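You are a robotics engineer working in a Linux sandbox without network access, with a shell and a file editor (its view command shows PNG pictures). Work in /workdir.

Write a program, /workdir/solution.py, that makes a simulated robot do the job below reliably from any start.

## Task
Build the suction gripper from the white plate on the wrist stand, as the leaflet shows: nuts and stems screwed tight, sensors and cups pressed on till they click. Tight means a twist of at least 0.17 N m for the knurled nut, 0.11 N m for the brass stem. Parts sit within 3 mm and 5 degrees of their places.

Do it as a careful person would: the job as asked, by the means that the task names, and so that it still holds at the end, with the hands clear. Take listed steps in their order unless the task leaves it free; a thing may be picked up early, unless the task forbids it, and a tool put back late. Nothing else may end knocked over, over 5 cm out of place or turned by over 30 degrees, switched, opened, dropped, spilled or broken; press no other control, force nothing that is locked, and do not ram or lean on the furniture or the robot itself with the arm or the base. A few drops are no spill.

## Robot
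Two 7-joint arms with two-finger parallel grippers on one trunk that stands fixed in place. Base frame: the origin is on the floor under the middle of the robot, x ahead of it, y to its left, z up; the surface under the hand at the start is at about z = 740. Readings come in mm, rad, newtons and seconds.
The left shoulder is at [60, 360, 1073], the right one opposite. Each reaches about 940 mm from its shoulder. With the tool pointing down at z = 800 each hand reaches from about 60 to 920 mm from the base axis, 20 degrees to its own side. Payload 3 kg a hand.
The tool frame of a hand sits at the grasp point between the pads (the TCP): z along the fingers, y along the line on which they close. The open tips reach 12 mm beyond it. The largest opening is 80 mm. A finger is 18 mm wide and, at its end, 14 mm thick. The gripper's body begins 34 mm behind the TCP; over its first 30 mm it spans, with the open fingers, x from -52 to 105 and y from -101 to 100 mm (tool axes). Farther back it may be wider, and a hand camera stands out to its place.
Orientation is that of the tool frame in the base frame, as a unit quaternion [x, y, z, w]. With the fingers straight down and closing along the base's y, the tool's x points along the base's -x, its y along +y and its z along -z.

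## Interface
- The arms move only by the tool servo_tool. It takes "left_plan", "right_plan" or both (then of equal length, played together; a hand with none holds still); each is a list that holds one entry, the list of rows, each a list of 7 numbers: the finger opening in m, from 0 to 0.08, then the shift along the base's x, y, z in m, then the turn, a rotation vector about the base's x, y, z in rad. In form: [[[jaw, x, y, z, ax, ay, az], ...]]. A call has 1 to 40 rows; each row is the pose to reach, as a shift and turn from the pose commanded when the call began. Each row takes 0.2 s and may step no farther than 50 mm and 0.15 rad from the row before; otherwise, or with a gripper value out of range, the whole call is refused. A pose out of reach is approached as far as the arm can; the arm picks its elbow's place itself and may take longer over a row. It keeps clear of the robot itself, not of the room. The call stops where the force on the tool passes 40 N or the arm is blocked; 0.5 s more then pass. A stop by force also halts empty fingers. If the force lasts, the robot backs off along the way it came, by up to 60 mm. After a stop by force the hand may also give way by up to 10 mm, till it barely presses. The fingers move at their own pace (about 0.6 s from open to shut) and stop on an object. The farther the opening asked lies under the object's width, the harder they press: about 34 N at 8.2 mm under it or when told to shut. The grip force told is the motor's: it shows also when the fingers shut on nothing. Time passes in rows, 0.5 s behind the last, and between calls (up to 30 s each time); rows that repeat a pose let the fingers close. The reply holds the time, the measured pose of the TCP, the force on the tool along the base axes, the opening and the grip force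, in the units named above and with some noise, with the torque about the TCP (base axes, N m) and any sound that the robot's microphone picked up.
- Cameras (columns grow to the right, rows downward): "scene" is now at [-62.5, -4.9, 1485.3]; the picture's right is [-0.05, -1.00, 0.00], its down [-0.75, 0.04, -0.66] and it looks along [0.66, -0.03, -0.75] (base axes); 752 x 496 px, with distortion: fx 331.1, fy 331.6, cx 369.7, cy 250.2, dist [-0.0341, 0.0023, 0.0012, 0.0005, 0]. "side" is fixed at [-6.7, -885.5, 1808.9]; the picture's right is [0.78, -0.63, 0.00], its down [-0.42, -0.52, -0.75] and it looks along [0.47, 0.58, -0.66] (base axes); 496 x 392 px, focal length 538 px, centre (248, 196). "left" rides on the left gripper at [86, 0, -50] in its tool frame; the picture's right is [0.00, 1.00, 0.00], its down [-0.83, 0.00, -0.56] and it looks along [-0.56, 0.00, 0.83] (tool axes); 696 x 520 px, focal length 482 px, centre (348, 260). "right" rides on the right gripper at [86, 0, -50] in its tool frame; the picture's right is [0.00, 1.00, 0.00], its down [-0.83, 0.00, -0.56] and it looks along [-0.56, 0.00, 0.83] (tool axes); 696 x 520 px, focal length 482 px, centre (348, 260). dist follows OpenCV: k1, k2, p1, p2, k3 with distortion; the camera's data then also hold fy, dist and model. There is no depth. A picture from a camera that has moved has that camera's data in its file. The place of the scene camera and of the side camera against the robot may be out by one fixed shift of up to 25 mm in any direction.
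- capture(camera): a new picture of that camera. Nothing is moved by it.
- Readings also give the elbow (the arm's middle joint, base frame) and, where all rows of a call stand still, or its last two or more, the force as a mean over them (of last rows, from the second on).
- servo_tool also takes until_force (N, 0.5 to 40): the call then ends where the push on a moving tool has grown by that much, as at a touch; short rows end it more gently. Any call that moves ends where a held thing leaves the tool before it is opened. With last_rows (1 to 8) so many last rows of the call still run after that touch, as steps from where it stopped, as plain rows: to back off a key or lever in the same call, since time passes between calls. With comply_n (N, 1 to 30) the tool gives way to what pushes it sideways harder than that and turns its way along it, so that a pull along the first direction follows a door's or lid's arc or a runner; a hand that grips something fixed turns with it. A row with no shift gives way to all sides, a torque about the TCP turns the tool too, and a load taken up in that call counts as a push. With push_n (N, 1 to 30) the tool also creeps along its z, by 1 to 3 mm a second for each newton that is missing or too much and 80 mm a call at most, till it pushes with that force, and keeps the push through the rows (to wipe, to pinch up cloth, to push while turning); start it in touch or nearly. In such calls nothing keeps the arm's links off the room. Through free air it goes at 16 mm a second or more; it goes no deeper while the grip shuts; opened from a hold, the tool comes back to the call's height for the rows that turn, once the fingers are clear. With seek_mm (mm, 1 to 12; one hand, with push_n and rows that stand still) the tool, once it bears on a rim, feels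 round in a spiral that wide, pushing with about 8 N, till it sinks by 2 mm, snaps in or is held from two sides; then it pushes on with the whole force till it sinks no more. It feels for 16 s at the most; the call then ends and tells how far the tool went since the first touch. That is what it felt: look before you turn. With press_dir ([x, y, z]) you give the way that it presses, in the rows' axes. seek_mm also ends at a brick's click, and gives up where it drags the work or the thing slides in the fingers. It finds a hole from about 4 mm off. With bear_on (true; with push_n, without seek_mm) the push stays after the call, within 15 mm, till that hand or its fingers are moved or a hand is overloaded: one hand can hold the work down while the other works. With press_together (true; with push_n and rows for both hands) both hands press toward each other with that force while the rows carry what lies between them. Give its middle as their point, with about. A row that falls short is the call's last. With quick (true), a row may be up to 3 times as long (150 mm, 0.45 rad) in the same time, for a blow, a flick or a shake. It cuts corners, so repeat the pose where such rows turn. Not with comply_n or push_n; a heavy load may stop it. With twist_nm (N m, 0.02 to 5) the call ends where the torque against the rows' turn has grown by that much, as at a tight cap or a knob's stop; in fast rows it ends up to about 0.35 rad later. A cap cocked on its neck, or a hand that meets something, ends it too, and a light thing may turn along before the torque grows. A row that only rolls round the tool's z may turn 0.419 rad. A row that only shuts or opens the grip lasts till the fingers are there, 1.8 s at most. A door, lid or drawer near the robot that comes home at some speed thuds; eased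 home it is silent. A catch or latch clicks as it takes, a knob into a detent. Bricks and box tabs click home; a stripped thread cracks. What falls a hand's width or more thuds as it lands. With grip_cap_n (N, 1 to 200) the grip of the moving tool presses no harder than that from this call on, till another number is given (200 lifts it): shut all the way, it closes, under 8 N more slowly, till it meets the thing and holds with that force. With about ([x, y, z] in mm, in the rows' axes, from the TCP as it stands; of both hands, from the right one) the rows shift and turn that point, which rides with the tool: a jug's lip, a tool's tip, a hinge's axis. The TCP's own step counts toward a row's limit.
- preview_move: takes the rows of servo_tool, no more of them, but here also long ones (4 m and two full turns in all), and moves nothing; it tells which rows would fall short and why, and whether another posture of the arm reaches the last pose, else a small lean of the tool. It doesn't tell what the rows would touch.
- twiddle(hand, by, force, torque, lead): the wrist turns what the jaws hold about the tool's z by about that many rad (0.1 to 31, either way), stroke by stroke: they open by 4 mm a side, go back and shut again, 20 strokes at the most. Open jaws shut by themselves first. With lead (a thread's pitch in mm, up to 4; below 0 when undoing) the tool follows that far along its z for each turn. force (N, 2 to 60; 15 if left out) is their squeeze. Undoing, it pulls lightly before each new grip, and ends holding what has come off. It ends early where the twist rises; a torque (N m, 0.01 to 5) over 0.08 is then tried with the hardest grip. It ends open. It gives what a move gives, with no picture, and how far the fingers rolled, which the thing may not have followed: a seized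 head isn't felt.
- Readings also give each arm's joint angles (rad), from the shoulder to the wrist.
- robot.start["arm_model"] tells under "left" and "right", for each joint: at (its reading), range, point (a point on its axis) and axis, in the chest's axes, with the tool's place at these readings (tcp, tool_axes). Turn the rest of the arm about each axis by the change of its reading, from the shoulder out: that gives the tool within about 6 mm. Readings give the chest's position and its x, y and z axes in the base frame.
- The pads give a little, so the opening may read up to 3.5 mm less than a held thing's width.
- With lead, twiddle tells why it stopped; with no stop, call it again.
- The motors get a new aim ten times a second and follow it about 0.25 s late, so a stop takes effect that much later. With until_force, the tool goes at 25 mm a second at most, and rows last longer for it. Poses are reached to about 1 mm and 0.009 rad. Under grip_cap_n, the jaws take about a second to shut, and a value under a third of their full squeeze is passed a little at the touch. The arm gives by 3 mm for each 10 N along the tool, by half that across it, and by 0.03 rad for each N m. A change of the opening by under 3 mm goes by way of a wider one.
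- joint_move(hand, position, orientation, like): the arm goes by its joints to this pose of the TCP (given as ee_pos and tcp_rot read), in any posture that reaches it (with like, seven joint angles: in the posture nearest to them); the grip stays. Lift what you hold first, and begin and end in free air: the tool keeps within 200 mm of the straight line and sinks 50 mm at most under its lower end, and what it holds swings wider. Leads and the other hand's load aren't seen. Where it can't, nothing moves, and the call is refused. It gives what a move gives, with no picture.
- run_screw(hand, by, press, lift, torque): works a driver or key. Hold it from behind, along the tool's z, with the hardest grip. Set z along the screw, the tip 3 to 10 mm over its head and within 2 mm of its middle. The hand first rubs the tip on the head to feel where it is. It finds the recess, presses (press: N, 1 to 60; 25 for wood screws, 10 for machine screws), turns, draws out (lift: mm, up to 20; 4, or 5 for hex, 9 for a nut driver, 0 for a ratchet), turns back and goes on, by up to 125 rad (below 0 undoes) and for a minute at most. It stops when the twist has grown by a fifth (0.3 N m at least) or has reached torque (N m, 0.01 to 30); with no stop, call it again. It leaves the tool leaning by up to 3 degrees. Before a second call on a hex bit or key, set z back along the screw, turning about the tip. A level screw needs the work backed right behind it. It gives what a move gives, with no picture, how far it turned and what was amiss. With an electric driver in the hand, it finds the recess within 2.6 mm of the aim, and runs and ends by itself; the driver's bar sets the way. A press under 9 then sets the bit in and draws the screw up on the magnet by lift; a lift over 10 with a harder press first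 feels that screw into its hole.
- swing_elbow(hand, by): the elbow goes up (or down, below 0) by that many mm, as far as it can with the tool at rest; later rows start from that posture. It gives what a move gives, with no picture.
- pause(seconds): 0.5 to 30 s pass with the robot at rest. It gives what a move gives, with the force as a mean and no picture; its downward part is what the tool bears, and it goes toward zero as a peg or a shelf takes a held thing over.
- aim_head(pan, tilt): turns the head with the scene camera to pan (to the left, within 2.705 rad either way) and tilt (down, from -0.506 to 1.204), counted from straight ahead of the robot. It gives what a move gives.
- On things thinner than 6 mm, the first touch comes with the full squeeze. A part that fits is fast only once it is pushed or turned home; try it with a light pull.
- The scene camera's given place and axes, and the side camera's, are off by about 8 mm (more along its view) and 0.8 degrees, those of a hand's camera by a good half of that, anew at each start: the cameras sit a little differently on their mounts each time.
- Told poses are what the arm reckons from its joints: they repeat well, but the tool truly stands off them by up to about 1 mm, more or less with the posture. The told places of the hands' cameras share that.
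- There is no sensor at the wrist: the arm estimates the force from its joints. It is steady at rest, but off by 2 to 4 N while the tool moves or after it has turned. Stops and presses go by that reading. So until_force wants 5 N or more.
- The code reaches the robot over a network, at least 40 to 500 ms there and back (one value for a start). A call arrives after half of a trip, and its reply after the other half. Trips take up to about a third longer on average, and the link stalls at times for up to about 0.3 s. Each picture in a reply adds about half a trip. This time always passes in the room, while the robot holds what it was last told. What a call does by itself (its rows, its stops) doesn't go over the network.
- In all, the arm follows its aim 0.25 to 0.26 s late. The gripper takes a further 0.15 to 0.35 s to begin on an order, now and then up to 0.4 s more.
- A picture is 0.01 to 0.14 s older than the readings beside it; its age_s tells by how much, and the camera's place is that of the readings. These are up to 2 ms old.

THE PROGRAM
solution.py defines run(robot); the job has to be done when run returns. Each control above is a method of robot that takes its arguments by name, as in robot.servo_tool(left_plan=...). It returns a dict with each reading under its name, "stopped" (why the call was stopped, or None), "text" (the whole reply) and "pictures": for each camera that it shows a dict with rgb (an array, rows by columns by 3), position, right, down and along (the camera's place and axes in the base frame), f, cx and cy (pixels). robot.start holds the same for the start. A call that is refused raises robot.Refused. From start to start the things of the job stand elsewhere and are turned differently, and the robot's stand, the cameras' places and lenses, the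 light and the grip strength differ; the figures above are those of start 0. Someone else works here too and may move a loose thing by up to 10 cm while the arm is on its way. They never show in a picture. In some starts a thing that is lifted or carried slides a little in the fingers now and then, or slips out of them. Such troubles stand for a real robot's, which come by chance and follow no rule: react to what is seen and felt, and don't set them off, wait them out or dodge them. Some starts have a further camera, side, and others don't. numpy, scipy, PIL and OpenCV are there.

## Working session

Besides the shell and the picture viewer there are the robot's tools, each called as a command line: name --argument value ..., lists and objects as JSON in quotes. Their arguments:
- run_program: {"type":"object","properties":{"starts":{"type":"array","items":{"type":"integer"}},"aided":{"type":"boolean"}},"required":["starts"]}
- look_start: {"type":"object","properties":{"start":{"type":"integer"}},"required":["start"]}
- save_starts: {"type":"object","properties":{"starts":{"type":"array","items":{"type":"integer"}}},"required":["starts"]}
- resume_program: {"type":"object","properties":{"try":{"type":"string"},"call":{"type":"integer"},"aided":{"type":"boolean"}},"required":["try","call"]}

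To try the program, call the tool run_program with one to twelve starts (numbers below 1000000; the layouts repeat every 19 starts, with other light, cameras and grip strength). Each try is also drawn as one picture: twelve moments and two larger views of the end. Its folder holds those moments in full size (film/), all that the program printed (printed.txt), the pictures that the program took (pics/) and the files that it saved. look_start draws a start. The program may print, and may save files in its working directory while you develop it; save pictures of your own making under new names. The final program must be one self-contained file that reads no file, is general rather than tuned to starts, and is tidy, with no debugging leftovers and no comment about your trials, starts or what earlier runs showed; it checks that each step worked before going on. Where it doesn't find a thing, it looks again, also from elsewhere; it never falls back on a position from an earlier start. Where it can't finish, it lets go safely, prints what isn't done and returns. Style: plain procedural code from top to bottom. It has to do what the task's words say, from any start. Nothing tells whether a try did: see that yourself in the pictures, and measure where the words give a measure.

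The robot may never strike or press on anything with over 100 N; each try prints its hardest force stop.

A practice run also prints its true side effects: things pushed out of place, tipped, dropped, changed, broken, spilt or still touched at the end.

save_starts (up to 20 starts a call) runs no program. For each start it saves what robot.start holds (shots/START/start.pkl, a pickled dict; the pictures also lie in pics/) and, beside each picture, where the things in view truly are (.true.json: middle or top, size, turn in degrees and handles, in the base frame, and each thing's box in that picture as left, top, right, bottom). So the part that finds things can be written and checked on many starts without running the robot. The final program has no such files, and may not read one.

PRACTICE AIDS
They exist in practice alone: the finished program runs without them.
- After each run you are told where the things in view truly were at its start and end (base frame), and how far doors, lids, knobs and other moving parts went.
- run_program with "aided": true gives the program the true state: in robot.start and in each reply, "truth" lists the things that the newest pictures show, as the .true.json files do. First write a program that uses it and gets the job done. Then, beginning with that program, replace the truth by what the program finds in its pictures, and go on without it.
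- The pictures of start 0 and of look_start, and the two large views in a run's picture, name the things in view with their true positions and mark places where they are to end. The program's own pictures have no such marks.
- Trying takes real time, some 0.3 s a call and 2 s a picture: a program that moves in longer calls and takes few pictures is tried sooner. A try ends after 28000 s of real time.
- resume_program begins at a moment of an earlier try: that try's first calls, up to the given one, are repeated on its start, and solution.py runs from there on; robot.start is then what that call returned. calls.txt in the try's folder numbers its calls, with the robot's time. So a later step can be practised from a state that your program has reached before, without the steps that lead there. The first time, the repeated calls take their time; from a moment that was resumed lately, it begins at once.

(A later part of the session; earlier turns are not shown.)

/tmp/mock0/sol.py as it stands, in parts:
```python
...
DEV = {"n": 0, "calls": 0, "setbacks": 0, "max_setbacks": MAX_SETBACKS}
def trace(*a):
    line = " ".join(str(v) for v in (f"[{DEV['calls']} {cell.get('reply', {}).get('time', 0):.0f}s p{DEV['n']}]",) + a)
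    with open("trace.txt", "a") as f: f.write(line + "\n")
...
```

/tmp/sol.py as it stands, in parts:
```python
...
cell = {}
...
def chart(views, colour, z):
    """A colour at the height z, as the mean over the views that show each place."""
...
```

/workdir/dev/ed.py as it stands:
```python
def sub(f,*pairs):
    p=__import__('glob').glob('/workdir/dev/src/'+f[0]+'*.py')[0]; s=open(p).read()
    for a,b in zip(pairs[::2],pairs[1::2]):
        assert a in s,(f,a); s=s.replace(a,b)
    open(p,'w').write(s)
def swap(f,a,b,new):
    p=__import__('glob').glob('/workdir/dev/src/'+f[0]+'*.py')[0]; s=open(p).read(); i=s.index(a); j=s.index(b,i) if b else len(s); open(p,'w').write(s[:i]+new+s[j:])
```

```bash
cd /workdir/dev; sed -n 1,110p src/3_finding.py; grep -n '"bench"' src/*.py
```

```text
# ---------------------------------------------------------------------------------------------------------------------
# Finding the things
# ---------------------------------------------------------------------------------------------------------------------

# Charts are level maps of the bench, with x along their columns and y along their rows.
CHART_CORNER, CHART_SIZE, CHART_STEP = np.array([250.0, -800.0]), (450, 800), 2.0


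def on_chart(points):
    return (np.asarray(points)[..., :2] - CHART_CORNER) / CHART_STEP


def chart(views, colour, z):
    """A colour at the height z, as the mean over the views that show each place."""
    total, count = np.zeros((2, *CHART_SIZE[::-1]), np.float32)
    for view in views:
        lens = np.array([[view["f"], 0, view["centre"][0]], [0, view["f"], view["centre"][1]], [0, 0, 1]])
        level = np.column_stack([np.eye(3, 2) * CHART_STEP, np.append(CHART_CORNER, z) - view["eye"]])
        image = layer(view, colour)
        for tally, source in ((total, image), (count, np.ones_like(image))):
            tally += cv2.warpPerspective(source, lens @ view["axes"] @ level, CHART_SIZE,
                                         flags=cv2.INTER_LINEAR | cv2.WARP_INVERSE_MAP)
    return total / np.maximum(count, 1)


def footprint(thing, pieces):
    mask = np.zeros(CHART_SIZE[::-1], np.uint8)
    for piece in pieces:
        corners = np.round(on_chart(placed(thing, piece)) * 8).astype(np.int32)
        cv2.fillConvexPoly(mask, cv2.convexHull(corners), 1, shift=3)
    return mask


def find_bench(views):
    green = cv2.erode((chart(views, "green", TABLE) > 0.6).astype(np.uint8), np.ones((5, 5)))
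    patches = cv2.findContours(green, cv2.RETR_EXTERNAL, cv2.CHAIN_APPROX_SIMPLE)[0]
    if not patches:
        raise Setback("the bench is not to be seen")
    return cv2.fillConvexPoly(np.zeros_like(green), cv2.convexHull(max(patches, key=cv2.contourArea)), 1)


def matches(image, pieces, hidden, yaw, unseen=0):
    """For each place on a chart, the colour inside the pieces' footprint less that around it, where not hidden.

    What is unseen around the footprint gives no contrast.
    """
    centre, half = np.array(CHART_SIZE) // 2, int(span(np.vstack(pieces)[:, :2]).max() / CHART_STEP) + 8
    model = make("model", [*(CHART_CORNER + centre * CHART_STEP), 0], turned(yaw))
    window = np.s_[centre[1] - half:centre[1] + half + 1, centre[0] - half:centre[0] + half + 1]
    inside = footprint(model, pieces)[window]
    around = grown(inside, 5) > footprint(model, pieces + hidden)[window]
    return (cv2.filter2D(image, -1, inside / inside.sum(), borderType=cv2.BORDER_CONSTANT)
            - cv2.filter2D(image + unseen, -1, around / around.sum(), borderType=cv2.BORDER_CONSTANT))


def features_of(thing):
    """The outlines by which a thing is placed finely."""
    kind = thing["kind"]
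    if kind == "stand":
        return [([lathe((40, FLANGE_TOP - 0.5))], "rgb"), (SHAPES[kind][3:], "rgb"), (SHAPES[kind][:3], "rgb"),
                (SCREWS, "grey")]
    open_holes = kind == "plate" or kind == "spacer" and not thing["fitted"]
    edges = (HOLES[kind], "dark") if open_holes else (shown(kind, thing["fitted"]), "rgb")
    return coloured(kind, tilt_of(thing), thing["fitted"]) + [edges]


def find_large(views, kind, support=TABLE):
    """The best match for a large thing, or None. Of the leaflet, only the strip at its front edge is charted truly."""
    pieces, colour = coloured(kind)[0]
    pieces, hidden = ([slab(420, 50, 0) + [0, 71.5, 0]], pieces) if kind == "leaflet" else (pieces, [])
    top = support + pieces[0][:, 2].max()
    image = chart(views, colour, top) * cell["bench"]
    unseen = 1 - chart(views, "green", top) - chart(views, "not green", top)
    for other in [] if kind in HOLES else things_of("plate", "holder", "stand"):
        image *= 1 - footprint(other, SHAPES[other["kind"]])
    yaws = np.radians(np.arange(0, 180, 3))
    region = footprint(the("stand"), SHAPES["stand"][2:3]) if support == TABLE + STUD_TOP else None
    peaks = [cv2.minMaxLoc(matches(image, pieces, hidden, yaw, unseen), region)
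             for yaw in (yaws[:1] if kind == "stand" else yaws)]
    best = np.argmax([peak[1] for peak in peaks])
    _, score, _, (column, row) = peaks[best]
    if score < 0.45:
        return None
    if kind == "stand":
        image = cv2.getRectSubPix(chart(views, "grey", support + 13), (101, 101), (column, row))
        best = np.argmax([matches(image, SCREWS, [], yaw)[48:53, 48:53].max() for yaw in yaws])
    thing = make(kind, [*(CHART_CORNER + np.array([column, row]) * CHART_STEP), support], turned(yaws[best]))
    return dict(fit(views, thing, features_of(thing), [10, 10, 0, 0, 0, 0.1], (8, 4, 3))[0], score=score)


def as_it_lies(views, thing):
    """The spacer or plate as it was thought to lie or, if that matches clearly better, leaning, raised or on edge."""
    features = features_of(thing)
    thing, share = fit(views, thing, features, [8, 8, 1, 0.003, 0.003, 0.1], (8, 4, 1.5, 1))
    fits = [(thing, share + 0.15)]
    for angle in (0, np.pi / 2) if thing["kind"] == "spacer" else (0,):
        axes = thing["R"] @ Rotation.from_rotvec([angle, 0, 0]).as_matrix()
        guess = dict(thing, p=middle(thing) - axes[:, 2] * height_of(thing["kind"]) / 2, R=axes)
        guess = fit(views, guess, features[:1], [15, 15, 15, 0.2, 0.2, 0.1], (20, 12, 8, 5))[0]
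        guess, share = fit(views, guess, features, [3, 3, 3, 0.1, 0.1, 0.1], (3, 1.5, 1))
        fits.append((guess, share + 0.12 * (0.12 < tilt_of(guess) < 0.4)))
    trace("  lies", *[(brief(thing), round(share, 2)) for thing, share in fits])  # DEV
    return max(fits, key=lambda pair: pair[1])[0]


def face_down(views, plate):
    """Whether the views show the plate bare where the lettering of its cup side would darken a strip."""
    lines = np.array([[[x, y, height_of("plate")] for x in range(38, 73)] for y in (-23.5, -19, -17, -15, -10.5)])
    shades = []
    for view, side in product(views, (-1, 1)):
src/3_finding.py:72:    image = chart(views, colour, top) * cell["bench"]
src/3_finding.py:202:                and sample(cell["bench"], on_chart(place[None]))[0]:
src/5_stock.py:51:            cell["bench"], cell["things"] = find_bench(views), []
src/6_handling.py:111:    taken = 1 - cell["bench"]
src/6_handling.py:121:                    for free in (1 - taken, cell["bench"]))
```

```bash
cd /workdir/dev; python - <<'E'
from ed import sub
sub('3','unseen = 1 - chart(views, "green", top) - chart(views, "not green", top)','unseen = 1 - (chart(views, "green", top) + chart(views, "not green", top)) * cell["bench"]')
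E
cat allmock.sh; time bash allmock.sh 11 15 2>&1 | tail -20
```

```text
cd /workdir/dev; rm -f /tmp/m*.out; echo ${@:-$(seq 0 18)} | tr ' ' '\n' | xargs -P2 -I{} sh -c 'timeout 300 python mock.py {} > /tmp/m{}.out 2>&1'; for f in $(ls -v /tmp/m*.out); do tail -4 $f | tr '\n' ' '; echo; done
The suction gripper is built. time 1039.5999999999983 calls 738 pictures 133 setbacks 0 11 worst gap 3.2 puts 5 cpu 61 
The suction gripper is built. time 1149.399999999999 calls 830 pictures 145 setbacks 0 15 worst gap 3.3 puts 9 cpu 83 
real	1m26.323s
user	2m23.598s
sys	0m0.476s
```

```bash
cd /workdir/dev; grep -n "unseen = " src/3_finding.py; python build.py final; cd /workdir; awk 'length>120' solution.py | wc -l; grep -c "DEV\|trace(" solution.py; python -m pyflakes solution.py 2>&1 | head; cp solution.py /tmp/final_044.py; rm -rf /tmp/src_044; cp -r dev/src /tmp/src_044; pgrep -af python | head; free -m; df -h /workdir /tmp | cat
```

```text
73:    unseen = 1 - (chart(views, "green", top) + chart(views, "not green", top)) * cell["bench"]
1730 lines
0
0
python3.13: No module named pyflakes
               total        used        free      shared  buff/cache   available
Mem:            3984         336        3661          13         221        3647
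Swap:              0           0           0
Filesystem      Size  Used Avail Use% Mounted on
/dev/vda        252G   18G   64G  22% /
/dev/vda        252G   18G   64G  22% /
```

run_program --starts '[140,141,142,143,144,145,146,147,148,149,150,151]'

```text
start 140: the program ran to its end; ended at 1659 s after 835 calls; force stops 0; side effects: none; picture: runs/044_start140/film.png
truly, at the start (base frame, mm): spacer block middle [653.0, -466.0, 749.0], turned -36.0 degrees; white tool plate middle [547.0, -161.0, 756.0], turned -89.0 degrees; knurled nut middle [650.0, 9.0, 747.0], turned -146.0 degrees; knurled nut middle [468.0, 71.0, 747.0], turned -10.0 degrees; brass stem middle [789.0, 113.0, 757.0], turned -156.0 degrees; brass stem middle [710.0, -32.0, 767.0], turned 90.0 degrees; brass stem middle [818.0, 18.0, 757.0], turned -90.0 degrees; brass stem middle [794.0, -157.0, 757.0], turned 107.0 degrees; part sensor middle [588.0, 257.0, 762.0], turned 147.0 degrees; part sensor middle [713.0, 47.0, 762.0], turned -39.0 degrees; suction cup middle [719.0, -345.0, 755.0], turned -102.0 degrees; suction cup middle [643.0, -308.0, 755.0], turned -86.0 degrees; suction cup middle [696.0, -235.0, 755.0], turned 106.0 degrees; suction cup middle [632.0, -212.0, 755.0], turned -153.0 degrees; stem holder middle [690.0, 205.0, 748.0], turned -90.0 degrees; plate rest middle [547.0, -161.0, 746.0], turned -89.0 degrees
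truly, at the end (base frame, mm): spacer block middle [710.0, -101.0, 799.0], turned 90.0 degrees; white tool plate middle [710.0, -100.0, 812.0], turned -90.0 degrees; knurled nut middle [710.0, -74.0, 823.0], turned -154.0 degrees; knurled nut middle [710.0, -126.0, 823.0], turned 28.0 degrees; brass stem middle [711.0, 65.0, 826.0], turned -152.0 degrees; brass stem middle [709.0, -185.0, 826.0], turned 150.0 degrees; brass stem middle [710.0, -15.0, 826.0], turned -90.0 degrees; brass stem middle [709.0, -265.0, 826.0], turned 150.0 degrees; part sensor middle [710.0, 25.0, 828.0], turned 72.0 degrees; part sensor middle [709.0, -225.0, 828.0], turned 6.0 degrees; suction cup middle [710.0, -15.0, 847.0], turned -13.0 degrees; suction cup middle [709.0, -265.0, 847.0], turned -41.0 degrees; suction cup middle [711.0, 65.0, 847.0], turned 30.0 degrees; suction cup middle [709.0, -185.0, 847.0], turned -79.0 degrees
Setback with the spacer: the cup is no longer where it was
The suction gripper is built.

start 141: the program ran to its end; ended at 1467 s after 788 calls; force stops 0; side effects: none; picture: runs/044_start141/film.png
truly, at the start (base frame, mm): spacer block middle [687.0, -320.0, 749.0], turned -40.0 degrees; white tool plate middle [495.0, -132.0, 756.0], turned -105.0 degrees; knurled nut middle [541.0, 96.0, 747.0], turned -65.0 degrees; knurled nut middle [768.0, -5.0, 747.0], turned 32.0 degrees; brass stem middle [772.0, 281.0, 749.0], turned -3.0 degrees; brass stem middle [745.0, -52.0, 757.0], turned -158.0 degrees; brass stem middle [552.0, 181.0, 757.0], turned 88.0 degrees; brass stem middle [605.0, -61.0, 757.0], turned -44.0 degrees; part sensor middle [779.0, -103.0, 762.0], turned 40.0 degrees; part sensor middle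 [456.0, 96.0, 762.0], turned -23.0 degrees; suction cup middle [778.0, -582.0, 755.0], turned -103.0 degrees; suction cup middle [685.0, -495.0, 755.0], turned 10.0 degrees; suction cup middle [749.0, -475.0, 755.0], turned 95.0 degrees; suction cup middle [794.0, -155.0, 755.0], turned 160.0 degrees; stem holder middle [737.0, 174.0, 748.0], turned -113.0 degrees; plate rest middle [495.0, -132.0, 746.0], turned -105.0 degrees
truly, at the end (base frame, mm): spacer block middle [660.0, -150.0, 799.0], turned 90.0 degrees; white tool plate middle [660.0, -150.0, 812.0], turned -91.0 degrees; knurled nut middle [660.0, -124.0, 823.0], turned 32.0 degrees; knurled nut middle [660.0, -176.0, 823.0], turned 17.0 degrees; brass stem middle [661.0, -65.0, 826.0], turned -90.0 degrees; brass stem middle [660.0, -235.0, 826.0], turned -90.0 degrees; brass stem middle [662.0, 15.0, 826.0], turned 149.0 degrees; brass stem middle [659.0, -315.0, 826.0], turned -29.0 degrees; part sensor middle [659.0, -275.0, 828.0], turned 114.0 degrees; part sensor middle [662.0, -25.0, 828.0], turned 7.0 degrees; suction cup middle [662.0, 15.0, 847.0], turned 2.0 degrees; suction cup middle [659.0, -315.0, 847.0], turned 116.0 degrees; suction cup middle [660.0, -235.0, 847.0], turned -161.0 degrees; suction cup middle [661.0, -65.0, 847.0], turned 160.0 degrees
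The suction gripper is built.

start 142: the program ran to its end; ended at 2542 s after 1454 calls; force stops 0; side effects: vg stem0 on the floor; vg stem1 on the floor; picture: runs/044_start142/film.png
truly, at the start (base frame, mm): spacer block middle [852.0, -281.0, 749.0], turned -173.0 degrees; white tool plate middle [520.0, 58.0, 756.0], turned -90.0 degrees; knurled nut middle [453.0, 159.0, 747.0], turned 149.0 degrees; knurled nut middle [743.0, 193.0, 747.0], turned -43.0 degrees; brass stem middle [628.0, 476.0, 757.0], turned -160.0 degrees; brass stem middle [404.0, 145.0, 757.0], turned -177.0 degrees; brass stem middle [607.0, 162.0, 757.0], turned -142.0 degrees; brass stem middle [791.0, 190.0, 757.0], turned -124.0 degrees; part sensor middle [660.0, 173.0, 762.0], turned -74.0 degrees; part sensor middle [772.0, 377.0, 762.0], turned 0.0 degrees; suction cup middle [424.0, -94.0, 755.0], turned -20.0 degrees; suction cup middle [661.0, -120.0, 755.0], turned 121.0 degrees; suction cup middle [531.0, -192.0, 755.0], turned 56.0 degrees; suction cup middle [563.0, -337.0, 755.0], turned 101.0 degrees; stem holder middle [640.0, 355.0, 748.0], turned -90.0 degrees; plate rest middle [520.0, 58.0, 746.0], turned -90.0 degrees
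truly, at the end (base frame, mm): spacer block middle [661.0, 50.0, 799.0], turned 90.0 degrees; white tool plate middle [660.0, 49.0, 812.0], turned -90.0 degrees; knurled nut middle [660.0, 76.0, 823.0], turned 49.0 degrees; knurled nut middle [660.0, 24.0, 823.0], turned -95.0 degrees; brass stem middle [177.0, -275.0, 9.0], turned -104.0 degrees; brass stem middle [308.0, -535.0, 9.0], turned 155.0 degrees; brass stem middle [659.0, -116.0, 826.0], turned -90.0 degrees; brass stem middle [659.0, -36.0, 826.0], turned -30.0 degrees; part sensor middle [436.0, 252.0, 762.0], turned -74.0 degrees; part sensor middle [772.0, 377.0, 762.0], turned 0.0 degrees; suction cup middle [424.0, -94.0, 755.0], turned -20.0 degrees; suction cup middle [454.0, -162.0, 755.0], turned 91.0 degrees; suction cup middle [531.0, -192.0, 755.0], turned 56.0 degrees; suction cup middle [563.0, -337.0, 755.0], turned 101.0 degrees; stem holder middle [640.0, 355.0, 748.0], turned -90.0 degrees
Setback with the stem: the stem has slipped out of the fingers
Setback with the stem: the stem has slipped out of the fingers
Setback with the stem: the stem has slipped out of the fingers
Setback with the stem: the stem has slipped out of the fingers
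Setback with the stem: no loose stem is to be seen
Setback with the stem: no loose stem is to be seen
Setback with the stem: no loose stem is to be seen
Setback with the stem: no loose stem is to be seen
Setback with the stem: no loose stem is to be seen
Setback with the stem: no loose stem is to be seen
Setback with the stem: no loose stem is to be seen
Setback with the stem: no loose stem is to be seen
Setback with the stem: no loose stem is to be seen
Setback with the stem: no loose stem is to be seen
Not done: stem at 85 mm, stem at 165 mm, sensor at -125 mm, sensor at 125 mm, cup at -165 mm, cup at -85 mm, cup at 85 mm, cup at 165 mm

start 143: the program ran to its end; ended at 1567 s after 855 calls; force stops 0; side effects: none; picture: runs/044_start143/film.png
truly, at the start (base frame, mm): spacer block middle [518.0, -420.0, 749.0], turned -17.0 degrees; white tool plate middle [607.0, -175.0, 756.0], turned -84.0 degrees; knurled nut middle [477.0, -42.0, 747.0], turned 175.0 degrees; knurled nut middle [737.0, 75.0, 747.0], turned -42.0 degrees; brass stem middle [567.0, 164.0, 757.0], turned 118.0 degrees; brass stem middle [793.0, 21.0, 757.0], turned 48.0 degrees; brass stem middle [785.0, 198.0, 757.0], turned 5.0 degrees; brass stem middle [853.0, 248.0, 757.0], turned -137.0 degrees; part sensor middle [722.0, 356.0, 762.0], turned -130.0 degrees; part sensor middle [800.0, 142.0, 762.0], turned -123.0 degrees; suction cup middle [714.0, -256.0, 755.0], turned -167.0 degrees; suction cup middle [608.0, -532.0, 755.0], turned 103.0 degrees; suction cup middle [828.0, -218.0, 755.0], turned 155.0 degrees; suction cup middle [814.0, -132.0, 755.0], turned -42.0 degrees; stem holder middle [690.0, 205.0, 748.0], turned -90.0 degrees; plate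 rest middle [607.0, -175.0, 746.0], turned -84.0 degrees
truly, at the end (base frame, mm): spacer block middle [710.0, -100.0, 799.0], turned 89.0 degrees; white tool plate middle [710.0, -100.0, 812.0], turned -90.0 degrees; knurled nut middle [710.0, -74.0, 823.0], turned -149.0 degrees; knurled nut middle [710.0, -126.0, 823.0], turned -20.0 degrees; brass stem middle [711.0, -15.0, 826.0], turned 150.0 degrees; brass stem middle [709.0, -265.0, 826.0], turned 149.0 degrees; brass stem middle [711.0, 65.0, 826.0], turned -31.0 degrees; brass stem middle [710.0, -185.0, 826.0], turned -91.0 degrees; part sensor middle [710.0, -225.0, 828.0], turned -40.0 degrees; part sensor middle [711.0, 25.0, 828.0], turned 147.0 degrees; suction cup middle [711.0, 65.0, 847.0], turned 130.0 degrees; suction cup middle [710.0, -185.0, 847.0], turned -153.0 degrees; suction cup middle [709.0, -265.0, 847.0], turned -146.0 degrees; suction cup middle [711.0, -15.0, 847.0], turned 2.0 degrees
Setback with the spacer: the nut is no longer where it was
The suction gripper is built.

start 144: the program ran to its end; ended at 1678 s after 973 calls; force stops 0; side effects: none; picture: runs/044_start144/film.png
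truly, at the start (base frame, mm): spacer block middle [713.0, -557.0, 749.0], turned -173.0 degrees; white tool plate middle [551.0, -79.0, 756.0], turned -91.0 degrees; knurled nut middle [543.0, 167.0, 747.0], turned 22.0 degrees; knurled nut middle [797.0, 134.0, 747.0], turned -163.0 degrees; brass stem middle [663.0, 276.0, 757.0], turned -125.0 degrees; brass stem middle [810.0, -202.0, 757.0], turned -34.0 degrees; brass stem middle [470.0, 196.0, 757.0], turned -74.0 degrees; brass stem middle [716.0, -35.0, 757.0], turned 26.0 degrees; part sensor middle [598.0, 193.0, 762.0], turned -112.0 degrees; part sensor middle [519.0, 216.0, 762.0], turned 134.0 degrees; suction cup middle [651.0, -244.0, 755.0], turned 7.0 degrees; suction cup middle [698.0, -475.0, 755.0], turned -133.0 degrees; suction cup middle [772.0, -359.0, 755.0], turned -21.0 degrees; suction cup middle [479.0, -416.0, 755.0], turned 96.0 degrees; stem holder middle [690.0, 155.0, 748.0], turned -90.0 degrees; plate rest middle [551.0, -79.0, 746.0], turned -91.0 degrees
truly, at the end (base frame, mm): spacer block middle [710.0, -150.0, 799.0], turned -90.0 degrees; white tool plate middle [711.0, -150.0, 812.0], turned -90.0 degrees; knurled nut middle [710.0, -176.0, 823.0], turned 24.0 degrees; knurled nut middle [710.0, -124.0, 823.0], turned -126.0 degrees; brass stem middle [711.0, 15.0, 826.0], turned -151.0 degrees; brass stem middle [710.0, -235.0, 826.0], turned 30.0 degrees; brass stem middle [711.0, -65.0, 826.0], turned -150.0 degrees; brass stem middle [710.0, -315.0, 826.0], turned 90.0 degrees; part sensor middle [711.0, -25.0, 828.0], turned -52.0 degrees; part sensor middle [710.0, -275.0, 828.0], turned 178.0 degrees; suction cup middle [711.0, -65.0, 847.0], turned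 53.0 degrees; suction cup middle [710.0, -315.0, 847.0], turned -28.0 degrees; suction cup middle [711.0, 15.0, 847.0], turned -81.0 degrees; suction cup middle [710.0, -235.0, 847.0], turned -160.0 degrees
Setback with the spacer: the spacer has slipped out of the fingers
Setback with the stem: the stem has slipped out of the fingers
Setback with the stem: the right arm fell short
The suction gripper is built.

start 145: the program ran to its end; ended at 1490 s after 864 calls; force stops 0; side effects: none; picture: runs/044_start145/film.png
truly, at the start (base frame, mm): spacer block middle [744.0, -210.0, 749.0], turned -77.0 degrees; white tool plate middle [520.0, 50.0, 756.0], turned -90.0 degrees; knurled nut middle [480.0, 377.0, 747.0], turned -104.0 degrees; knurled nut middle [463.0, 264.0, 747.0], turned 93.0 degrees; brass stem middle [668.0, 100.0, 767.0], turned 17.0 degrees; brass stem middle [453.0, 190.0, 757.0], turned -8.0 degrees; brass stem middle [528.0, 426.0, 757.0], turned 105.0 degrees; brass stem middle [603.0, 159.0, 757.0], turned -124.0 degrees; part sensor middle [669.0, 164.0, 762.0], turned 164.0 degrees; part sensor middle [770.0, -9.0, 762.0], turned 7.0 degrees; suction cup middle [726.0, 83.0, 755.0], turned 155.0 degrees; suction cup middle [711.0, -100.0, 755.0], turned -88.0 degrees; suction cup middle [438.0, -316.0, 755.0], turned -6.0 degrees; suction cup middle [626.0, -71.0, 755.0], turned -13.0 degrees; stem holder middle [640.0, 355.0, 748.0], turned -90.0 degrees; plate rest middle [520.0, 50.0, 746.0], turned -90.0 degrees
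truly, at the end (base frame, mm): spacer block middle [660.0, 50.0, 799.0], turned -90.0 degrees; white tool plate middle [661.0, 50.0, 812.0], turned -90.0 degrees; knurled nut middle [660.0, 76.0, 823.0], turned 149.0 degrees; knurled nut middle [660.0, 24.0, 823.0], turned 105.0 degrees; brass stem middle [661.0, -35.0, 826.0], turned -30.0 degrees; brass stem middle [661.0, 135.0, 826.0], turned -29.0 degrees; brass stem middle [661.0, 215.0, 826.0], turned -89.0 degrees; brass stem middle [661.0, -115.0, 826.0], turned -90.0 degrees; part sensor middle [661.0, 175.0, 828.0], turned 105.0 degrees; part sensor middle [661.0, -75.0, 828.0], turned 82.0 degrees; suction cup middle [661.0, 135.0, 847.0], turned -176.0 degrees; suction cup middle [661.0, -35.0, 847.0], turned -44.0 degrees; suction cup middle [661.0, 215.0, 847.0], turned -35.0 degrees; suction cup middle [661.0, -115.0, 847.0], turned 60.0 degrees; stem holder middle [640.0, 355.0, 748.0], turned -90.0 degrees
Setback with the stem: the stem is no longer where it was
The suction gripper is built.

start 146: the program ran to its end; ended at 1384 s after 878 calls; force stops 0; side effects: none; picture: runs/044_start146/film.png
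truly, at the start (base frame, mm): spacer block middle [738.0, -209.0, 749.0], turned -8.0 degrees; white tool plate middle [543.0, -87.0, 756.0], turned -85.0 degrees; knurled nut middle [565.0, 195.0, 747.0], turned -5.0 degrees; knurled nut middle [805.0, 75.0, 747.0], turned 144.0 degrees; brass stem middle [561.0, 252.0, 757.0], turned 104.0 degrees; brass stem middle [766.0, 386.0, 757.0], turned 121.0 degrees; brass stem middle [862.0, 198.0, 757.0], turned -172.0 degrees; brass stem middle [602.0, 150.0, 757.0], turned -2.0 degrees; part sensor middle [742.0, 113.0, 762.0], turned 65.0 degrees; part sensor middle [807.0, 165.0, 762.0], turned 141.0 degrees; suction cup middle [828.0, -107.0, 755.0], turned -42.0 degrees; suction cup middle [512.0, -387.0, 755.0], turned -50.0 degrees; suction cup middle [631.0, -314.0, 755.0], turned 30.0 degrees; suction cup middle [821.0, -352.0, 755.0], turned -143.0 degrees; stem holder middle [690.0, 255.0, 748.0], turned -90.0 degrees; plate rest middle [543.0, -87.0, 746.0], turned -85.0 degrees
truly, at the end (base frame, mm): spacer block middle [710.0, -51.0, 799.0], turned 90.0 degrees; white tool plate middle [710.0, -50.0, 812.0], turned -90.0 degrees; knurled nut middle [710.0, -24.0, 823.0], turned -63.0 degrees; knurled nut middle [710.0, -76.0, 823.0], turned 162.0 degrees; brass stem middle [711.0, 35.0, 826.0], turned 29.0 degrees; brass stem middle [711.0, 115.0, 826.0], turned 29.0 degrees; brass stem middle [710.0, -215.0, 826.0], turned -151.0 degrees; brass stem middle [710.0, -135.0, 826.0], turned 90.0 degrees; part sensor middle [710.0, -175.0, 828.0], turned 105.0 degrees; part sensor middle [711.0, 75.0, 828.0], turned 65.0 degrees; suction cup middle [711.0, 35.0, 847.0], turned -125.0 degrees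; suction cup middle [710.0, -215.0, 847.0], turned 40.0 degrees; suction cup middle [710.0, -135.0, 847.0], turned 105.0 degrees; suction cup middle [711.0, 115.0, 847.0], turned 126.0 degrees
Setback with the cup: the cup has slipped out of the fingers
Setback with the cup: the cup is no longer where it was
The suction gripper is built.

start 147: the program ran to its end; ended at 1211 s after 750 calls; force stops 0; side effects: none; picture: runs/044_start147/film.png
truly, at the start (base frame, mm): spacer block middle [744.0, -454.0, 749.0], turned 147.0 degrees; white tool plate middle [476.0, -25.0, 756.0], turned -103.0 degrees; knurled nut middle [519.0, 230.0, 747.0], turned -98.0 degrees; knurled nut middle [579.0, 143.0, 747.0], turned -82.0 degrees; brass stem middle [503.0, 344.0, 757.0], turned 110.0 degrees; brass stem middle [599.0, 373.0, 757.0], turned 172.0 degrees; brass stem middle [583.0, 68.0, 757.0], turned 60.0 degrees; brass stem middle [506.0, 289.0, 757.0], turned -49.0 degrees; part sensor middle [545.0, 317.0, 762.0], turned -175.0 degrees; part sensor middle [771.0, 345.0, 762.0], turned 56.0 degrees; suction cup middle [686.0, -250.0, 755.0], turned -35.0 degrees; suction cup middle [576.0, -280.0, 755.0], turned -71.0 degrees; suction cup middle [716.0, -152.0, 755.0], turned 35.0 degrees; suction cup middle [623.0, -200.0, 755.0], turned 79.0 degrees; stem holder middle [640.0, 255.0, 748.0], turned -90.0 degrees; plate rest middle [476.0, -25.0, 746.0], turned -103.0 degrees
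truly, at the end (base frame, mm): spacer block middle [660.0, -49.0, 799.0], turned -90.0 degrees; white tool plate middle [660.0, -51.0, 812.0], turned -90.0 degrees; knurled nut middle [660.0, -24.0, 823.0], turned -88.0 degrees; knurled nut middle [660.0, -76.0, 823.0], turned -66.0 degrees; brass stem middle [661.0, 114.0, 826.0], turned 30.0 degrees; brass stem middle [660.0, -136.0, 826.0], turned -150.0 degrees; brass stem middle [660.0, -216.0, 826.0], turned 29.0 degrees; brass stem middle [661.0, 34.0, 826.0], turned -30.0 degrees; part sensor middle [661.0, 74.0, 828.0], turned 95.0 degrees; part sensor middle [660.0, -176.0, 828.0], turned 101.0 degrees; suction cup middle [661.0, 114.0, 847.0], turned -51.0 degrees; suction cup middle [660.0, -136.0, 847.0], turned -11.0 degrees; suction cup middle [661.0, 34.0, 847.0], turned 34.0 degrees; suction cup middle [660.0, -216.0, 847.0], turned 154.0 degrees
The suction gripper is built.

start 148: the program ran to its end; ended at 1572 s after 1046 calls; force stops 0; side effects: none; picture: runs/044_start148/film.png
truly, at the start (base frame, mm): spacer block middle [749.0, -239.0, 749.0], turned 121.0 degrees; white tool plate middle [604.0, 13.0, 756.0], turned -94.0 degrees; knurled nut middle [793.0, 119.0, 747.0], turned 129.0 degrees; knurled nut middle [730.0, 160.0, 747.0], turned 174.0 degrees; brass stem middle [484.0, 125.0, 757.0], turned -159.0 degrees; brass stem middle [858.0, 432.0, 757.0], turned -139.0 degrees; brass stem middle [566.0, 310.0, 757.0], turned 106.0 degrees; brass stem middle [784.0, 57.0, 757.0], turned -83.0 degrees; part sensor middle [504.0, 47.0, 762.0], turned 107.0 degrees; part sensor middle [879.0, 356.0, 762.0], turned 142.0 degrees; suction cup middle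 [803.0, -114.0, 755.0], turned 21.0 degrees; suction cup middle [779.0, -442.0, 755.0], turned -147.0 degrees; suction cup middle [468.0, -77.0, 755.0], turned -31.0 degrees; suction cup middle [659.0, -225.0, 755.0], turned -8.0 degrees; plate rest middle [604.0, 13.0, 746.0], turned -94.0 degrees; stem holder middle [690.0, 305.0, 748.0], turned -90.0 degrees
truly, at the end (base frame, mm): spacer block middle [711.0, 0.0, 799.0], turned 90.0 degrees; white tool plate middle [710.0, 1.0, 812.0], turned -90.0 degrees; knurled nut middle [710.0, 26.0, 823.0], turned 157.0 degrees; knurled nut middle [710.0, -26.0, 823.0], turned -168.0 degrees; brass stem middle [710.0, -164.0, 826.0], turned 151.0 degrees; brass stem middle [710.0, -84.0, 826.0], turned 91.0 degrees; brass stem middle [711.0, 166.0, 826.0], turned 30.0 degrees; brass stem middle [710.0, 86.0, 826.0], turned -150.0 degrees; part sensor middle [711.0, 126.0, 828.0], turned 47.0 degrees; part sensor middle [710.0, -124.0, 828.0], turned 158.0 degrees; suction cup middle [710.0, 86.0, 847.0], turned -52.0 degrees; suction cup middle [711.0, 166.0, 847.0], turned 169.0 degrees; suction cup middle [710.0, -84.0, 847.0], turned -17.0 degrees; suction cup middle [710.0, -164.0, 847.0], turned 37.0 degrees
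Setback with the spacer: the stem has slipped out of the fingers
Setback with the stem: the stem has slipped out of the fingers
The suction gripper is built.

start 149: the program ran to its end; ended at 1393 s after 846 calls; force stops 0; side effects: none; picture: runs/044_start149/film.png
truly, at the start (base frame, mm): spacer block middle [512.0, -252.0, 749.0], turned -158.0 degrees; white tool plate middle [548.0, 45.0, 756.0], turned -92.0 degrees; knurled nut middle [531.0, 361.0, 747.0], turned -78.0 degrees; knurled nut middle [468.0, 290.0, 747.0], turned 68.0 degrees; brass stem middle [760.0, 147.0, 757.0], turned 103.0 degrees; brass stem middle [687.0, 98.0, 767.0], turned 178.0 degrees; brass stem middle [777.0, 324.0, 757.0], turned -43.0 degrees; brass stem middle [781.0, 235.0, 757.0], turned -157.0 degrees; part sensor middle [635.0, 221.0, 762.0], turned 3.0 degrees; part sensor middle [802.0, 102.0, 762.0], turned -7.0 degrees; suction cup middle [441.0, -41.0, 755.0], turned 19.0 degrees; suction cup middle [679.0, -93.0, 755.0], turned -72.0 degrees; suction cup middle [692.0, -237.0, 755.0], turned -130.0 degrees; suction cup middle [608.0, -271.0, 755.0], turned 144.0 degrees; plate rest middle [548.0, 45.0, 746.0], turned -92.0 degrees; stem holder middle [640.0, 355.0, 748.0], turned -90.0 degrees
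truly, at the end (base frame, mm): spacer block middle [660.0, 50.0, 799.0], turned -90.0 degrees; white tool plate middle [660.0, 51.0, 812.0], turned -90.0 degrees; knurled nut middle [660.0, 24.0, 823.0], turned 155.0 degrees; knurled nut middle [660.0, 76.0, 823.0], turned -61.0 degrees; brass stem middle [660.0, -34.0, 826.0], turned 91.0 degrees; brass stem middle [660.0, -114.0, 826.0], turned 150.0 degrees; brass stem middle [661.0, 136.0, 826.0], turned -150.0 degrees; brass stem middle [661.0, 216.0, 826.0], turned 151.0 degrees; part sensor middle [660.0, -74.0, 828.0], turned 32.0 degrees; part sensor middle [661.0, 176.0, 828.0], turned -146.0 degrees; suction cup middle [660.0, -34.0, 847.0], turned 65.0 degrees; suction cup middle [660.0, -114.0, 847.0], turned 3.0 degrees; suction cup middle [661.0, 216.0, 847.0], turned 158.0 degrees; suction cup middle [661.0, 136.0, 847.0], turned 99.0 degrees; stem holder middle [640.0, 355.0, 748.0], turned -90.0 degrees
Setback with the sensor: the sensor has slid in the fingers
The suction gripper is built.

start 150: the program ran to its end; ended at 1540 s after 888 calls; force stops 0; side effects: none; picture: runs/044_start150/film.png
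truly, at the start (base frame, mm): spacer block middle [682.0, -478.0, 749.0], turned -139.0 degrees; white tool plate middle [567.0, -113.0, 756.0], turned -90.0 degrees; knurled nut middle [787.0, 257.0, 747.0], turned 14.0 degrees; knurled nut middle [858.0, 187.0, 747.0], turned 156.0 degrees; brass stem middle [498.0, 124.0, 757.0], turned -36.0 degrees; brass stem middle [790.0, -142.0, 749.0], turned 109.0 degrees; brass stem middle [776.0, 55.0, 757.0], turned 43.0 degrees; brass stem middle [638.0, -111.0, 757.0], turned -163.0 degrees; part sensor middle [568.0, 151.0, 762.0], turned 162.0 degrees; part sensor middle [674.0, 8.0, 762.0], turned -1.0 degrees; suction cup middle [722.0, -393.0, 755.0], turned 86.0 degrees; suction cup middle [816.0, -176.0, 755.0], turned 76.0 degrees; suction cup middle [669.0, -275.0, 755.0], turned 14.0 degrees; suction cup middle [787.0, -244.0, 755.0], turned -117.0 degrees; plate rest middle [567.0, -113.0, 746.0], turned -90.0 degrees; stem holder middle [690.0, 205.0, 748.0], turned -90.0 degrees
truly, at the end (base frame, mm): spacer block middle [710.0, -100.0, 799.0], turned -89.0 degrees; white tool plate middle [710.0, -100.0, 812.0], turned -90.0 degrees; knurled nut middle [710.0, -74.0, 823.0], turned 124.0 degrees; knurled nut middle [710.0, -126.0, 823.0], turned -175.0 degrees; brass stem middle [712.0, -265.0, 826.0], turned -31.0 degrees; brass stem middle [710.0, -15.0, 826.0], turned 29.0 degrees; brass stem middle [709.0, 65.0, 826.0], turned -90.0 degrees; brass stem middle [711.0, -185.0, 826.0], turned -150.0 degrees; part sensor middle [711.0, -225.0, 828.0], turned -152.0 degrees; part sensor middle [709.0, 25.0, 828.0], turned -78.0 degrees; suction cup middle [709.0, 65.0, 847.0], turned 54.0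 degrees; suction cup middle [710.0, -15.0, 847.0], turned 124.0 degrees; suction cup middle [711.0, -185.0, 847.0], turned 74.0 degrees; suction cup middle [712.0, -265.0, 847.0], turned -57.0 degrees
The suction gripper is built.

start 151: the program ran to its end; ended at 2095 s after 1136 calls; force stops 0; side effects: none; picture: runs/044_start151/film.png
truly, at the start (base frame, mm): spacer block middle [428.0, -280.0, 749.0], turned 108.0 degrees; white tool plate middle [520.0, -50.0, 756.0], turned -90.0 degrees; knurled nut middle [708.0, 76.0, 747.0], turned -54.0 degrees; knurled nut middle [585.0, 65.0, 747.0], turned 16.0 degrees; brass stem middle [482.0, 316.0, 757.0], turned 43.0 degrees; brass stem middle [669.0, 133.0, 757.0], turned 142.0 degrees; brass stem middle [533.0, 218.0, 757.0], turned -172.0 degrees; brass stem middle [596.0, -85.0, 757.0], turned -131.0 degrees; part sensor middle [447.0, 77.0, 762.0], turned -129.0 degrees; part sensor middle [850.0, 286.0, 762.0], turned 177.0 degrees; suction cup middle [639.0, -225.0, 755.0], turned -107.0 degrees; suction cup middle [713.0, -183.0, 755.0], turned -49.0 degrees; suction cup middle [631.0, -350.0, 755.0], turned 71.0 degrees; suction cup middle [492.0, -400.0, 755.0], turned -131.0 degrees; stem holder middle [640.0, 255.0, 748.0], turned -90.0 degrees; plate rest middle [520.0, -50.0, 746.0], turned -90.0 degrees
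truly, at the end (base frame, mm): spacer block middle [660.0, -50.0, 799.0], turned 90.0 degrees; white tool plate middle [660.0, -50.0, 812.0], turned -90.0 degrees; knurled nut middle [660.0, -24.0, 823.0], turned -169.0 degrees; knurled nut middle [660.0, -76.0, 823.0], turned 69.0 degrees; brass stem middle [662.0, 115.0, 826.0], turned -32.0 degrees; brass stem middle [661.0, 35.0, 826.0], turned 149.0 degrees; brass stem middle [660.0, -135.0, 826.0], turned -90.0 degrees; brass stem middle [659.0, -215.0, 826.0], turned -91.0 degrees; part sensor middle [659.0, -175.0, 828.0], turned 109.0 degrees; part sensor middle [661.0, 75.0, 828.0], turned 107.0 degrees; suction cup middle [659.0, -215.0, 847.0], turned -47.0 degrees; suction cup middle [661.0, 35.0, 847.0], turned 10.0 degrees; suction cup middle [662.0, 115.0, 847.0], turned 11.0 degrees; suction cup middle [660.0, -135.0, 847.0], turned -42.0 degrees
Setback with the spacer: the nut has slipped out of the fingers
Setback with the spacer: the nut has slipped out of the fingers
Setback with the spacer: the spacer does not go in
Setback with the sensor: the sensor has slipped out of the fingers
Setback with the sensor: the sensor has slipped out of the fingers
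The suction gripper is built.
```

View /workdir/runs/044_start142/film.png

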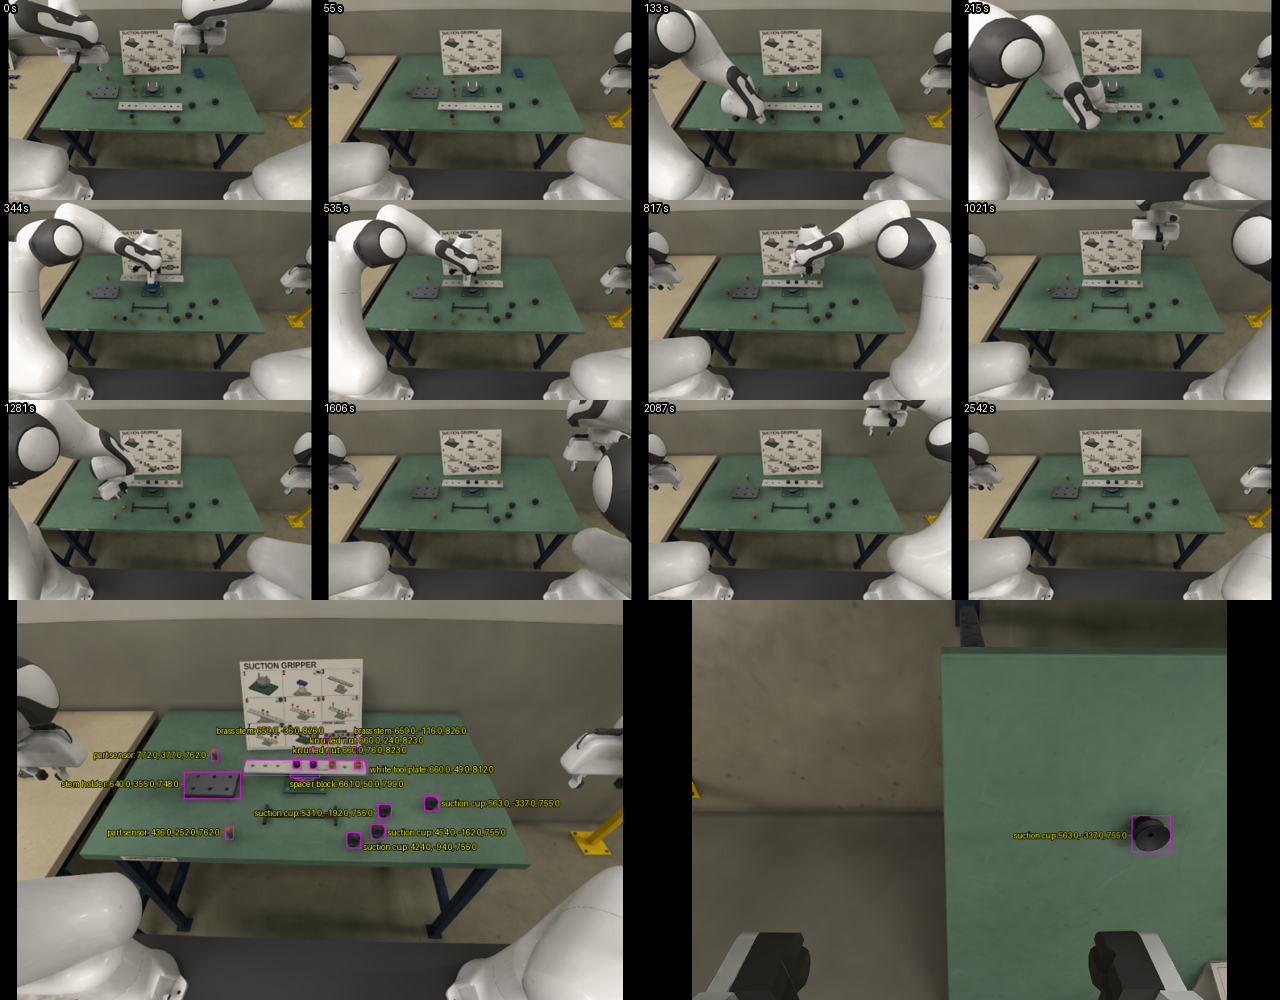

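View /workdir/runs/044_start151/film.png

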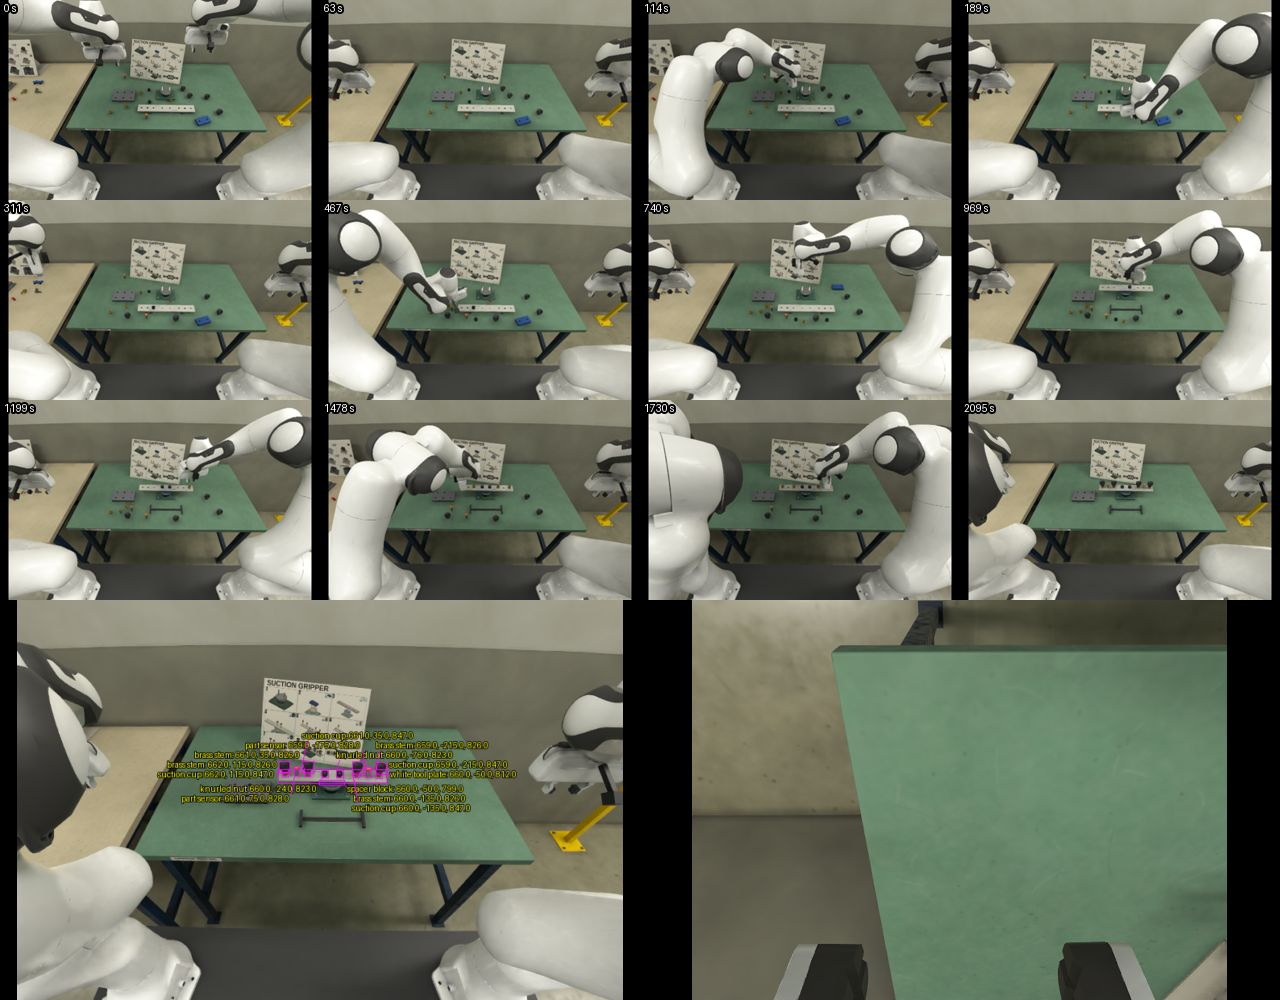

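```bash
cd /workdir/runs/044_start142; ls; ls pics | wc -l; head -c 1500 calls.txt; echo; wc -l calls.txt; grep -n -i "left the\|leaves\|thud\|slip" calls.txt | head -20
```

```text
calls.txt
film
film.png
pics
printed.txt
solution.py
982
1 3.4 s servo_tool
2 5.4 s servo_tool
3 5.4 s capture
4 7.1 s servo_tool
5 7.1 s capture
6 8.9 s servo_tool
7 8.9 s capture
8 10.9 s servo_tool
9 11.0 s capture
10 12.7 s servo_tool
11 12.7 s capture
12 14.3 s servo_tool
13 14.4 s capture
14 17.8 s servo_tool
15 19.9 s servo_tool
16 20.0 s capture
17 21.8 s servo_tool
18 21.8 s capture
19 23.6 s servo_tool
20 23.6 s capture
21 25.6 s servo_tool
22 25.7 s capture
23 27.4 s servo_tool
24 27.4 s capture
25 29.0 s servo_tool
26 29.1 s capture
27 38.0 s servo_tool
28 38.0 s capture
29 41.7 s servo_tool
30 41.7 s capture
31 45.3 s servo_tool
32 45.4 s capture
33 49.2 s servo_tool
34 49.3 s capture
35 54.9 s servo_tool
36 58.6 s servo_tool
37 58.7 s capture
38 62.4 s servo_tool
39 62.4 s capture
40 66.1 s servo_tool
41 66.1 s capture
42 69.9 s servo_tool
43 70.0 s capture
44 85.1 s preview_move
45 85.9 s preview_move
46 86.0 s preview_move
47 90.0 s servo_tool
48 90.1 s capture
49 91.7 s servo_tool
50 91.7 s capture
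51 94.1 s preview_move
52 95.0 s preview_move
53 95.9 s servo_tool
54 98.1 s servo_tool
55 99.3 s servo_tool
56 100.6 s servo_tool
57 105.1 s servo_tool
58 105.1 s capture
59 106.2 s servo_tool
60 107.9 s servo_tool
61 109.1 s servo_tool
62 112.0 s servo_tool
63 114.0 s preview_move
64 114.7 s preview_move
65 118.2 s servo_tool
66 118.3 s capture
67 119.9 s servo_tool
68 119.9 s capture
69 121.8 s preview_move
70 122.5 s preview_move
71 123.4 s servo_tool
72 125.6 s servo_tool
73 126.8 s servo_tool
74 128.1 s servo_tool

1454 calls.txt
```

```bash
cd /workdir/runs/044_start142; ls pics | sed -n '1,6p;200,206p'; cat pics/$(ls pics | grep json | sed -n 100p); echo; python - <<'E'
import glob,json,re
calls=[l.split() for l in open('calls.txt')]
caps=[c for c in calls if c[3]=='capture']
js=sorted(glob.glob('pics/*.json'))
print(len(caps),len(js))
print([ (c[0],c[1],c[3]) for c in calls if c[3] not in('capture','servo_tool','preview_move')])
E
```

```text
000_left.json
000_left.png
000_right.json
000_right.png
000_scene.json
000_scene.png
1151_right.png
1153_right.json
1153_right.png
1156_right.json
1156_right.png
1158_right.json
1158_right.png
{"position": [421.7, -119.6, 918.4], "right": [-0.0024, 1.0, -0.001], "down": [0.5835, 0.0022, 0.8121], "along": [0.8121, 0.0013, -0.5835], "f": 481.8, "cx": 348.0, "cy": 260.0, "age_s": 0.091}
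487 491
[('205', '320.4', 'joint_move'), ('679', '1132.5', 'joint_move'), ('696', '1159.6', 'joint_move'), ('852', '1451.7', 'joint_move'), ('940', '1599.9', 'joint_move'), ('959', '1641.4', 'joint_move'), ('1117', '1938.0', 'joint_move'), ('1205', '2077.3', 'joint_move'), ('1224', '2115.2', 'joint_move'), ('1382', '2409.3', 'joint_move')]
```

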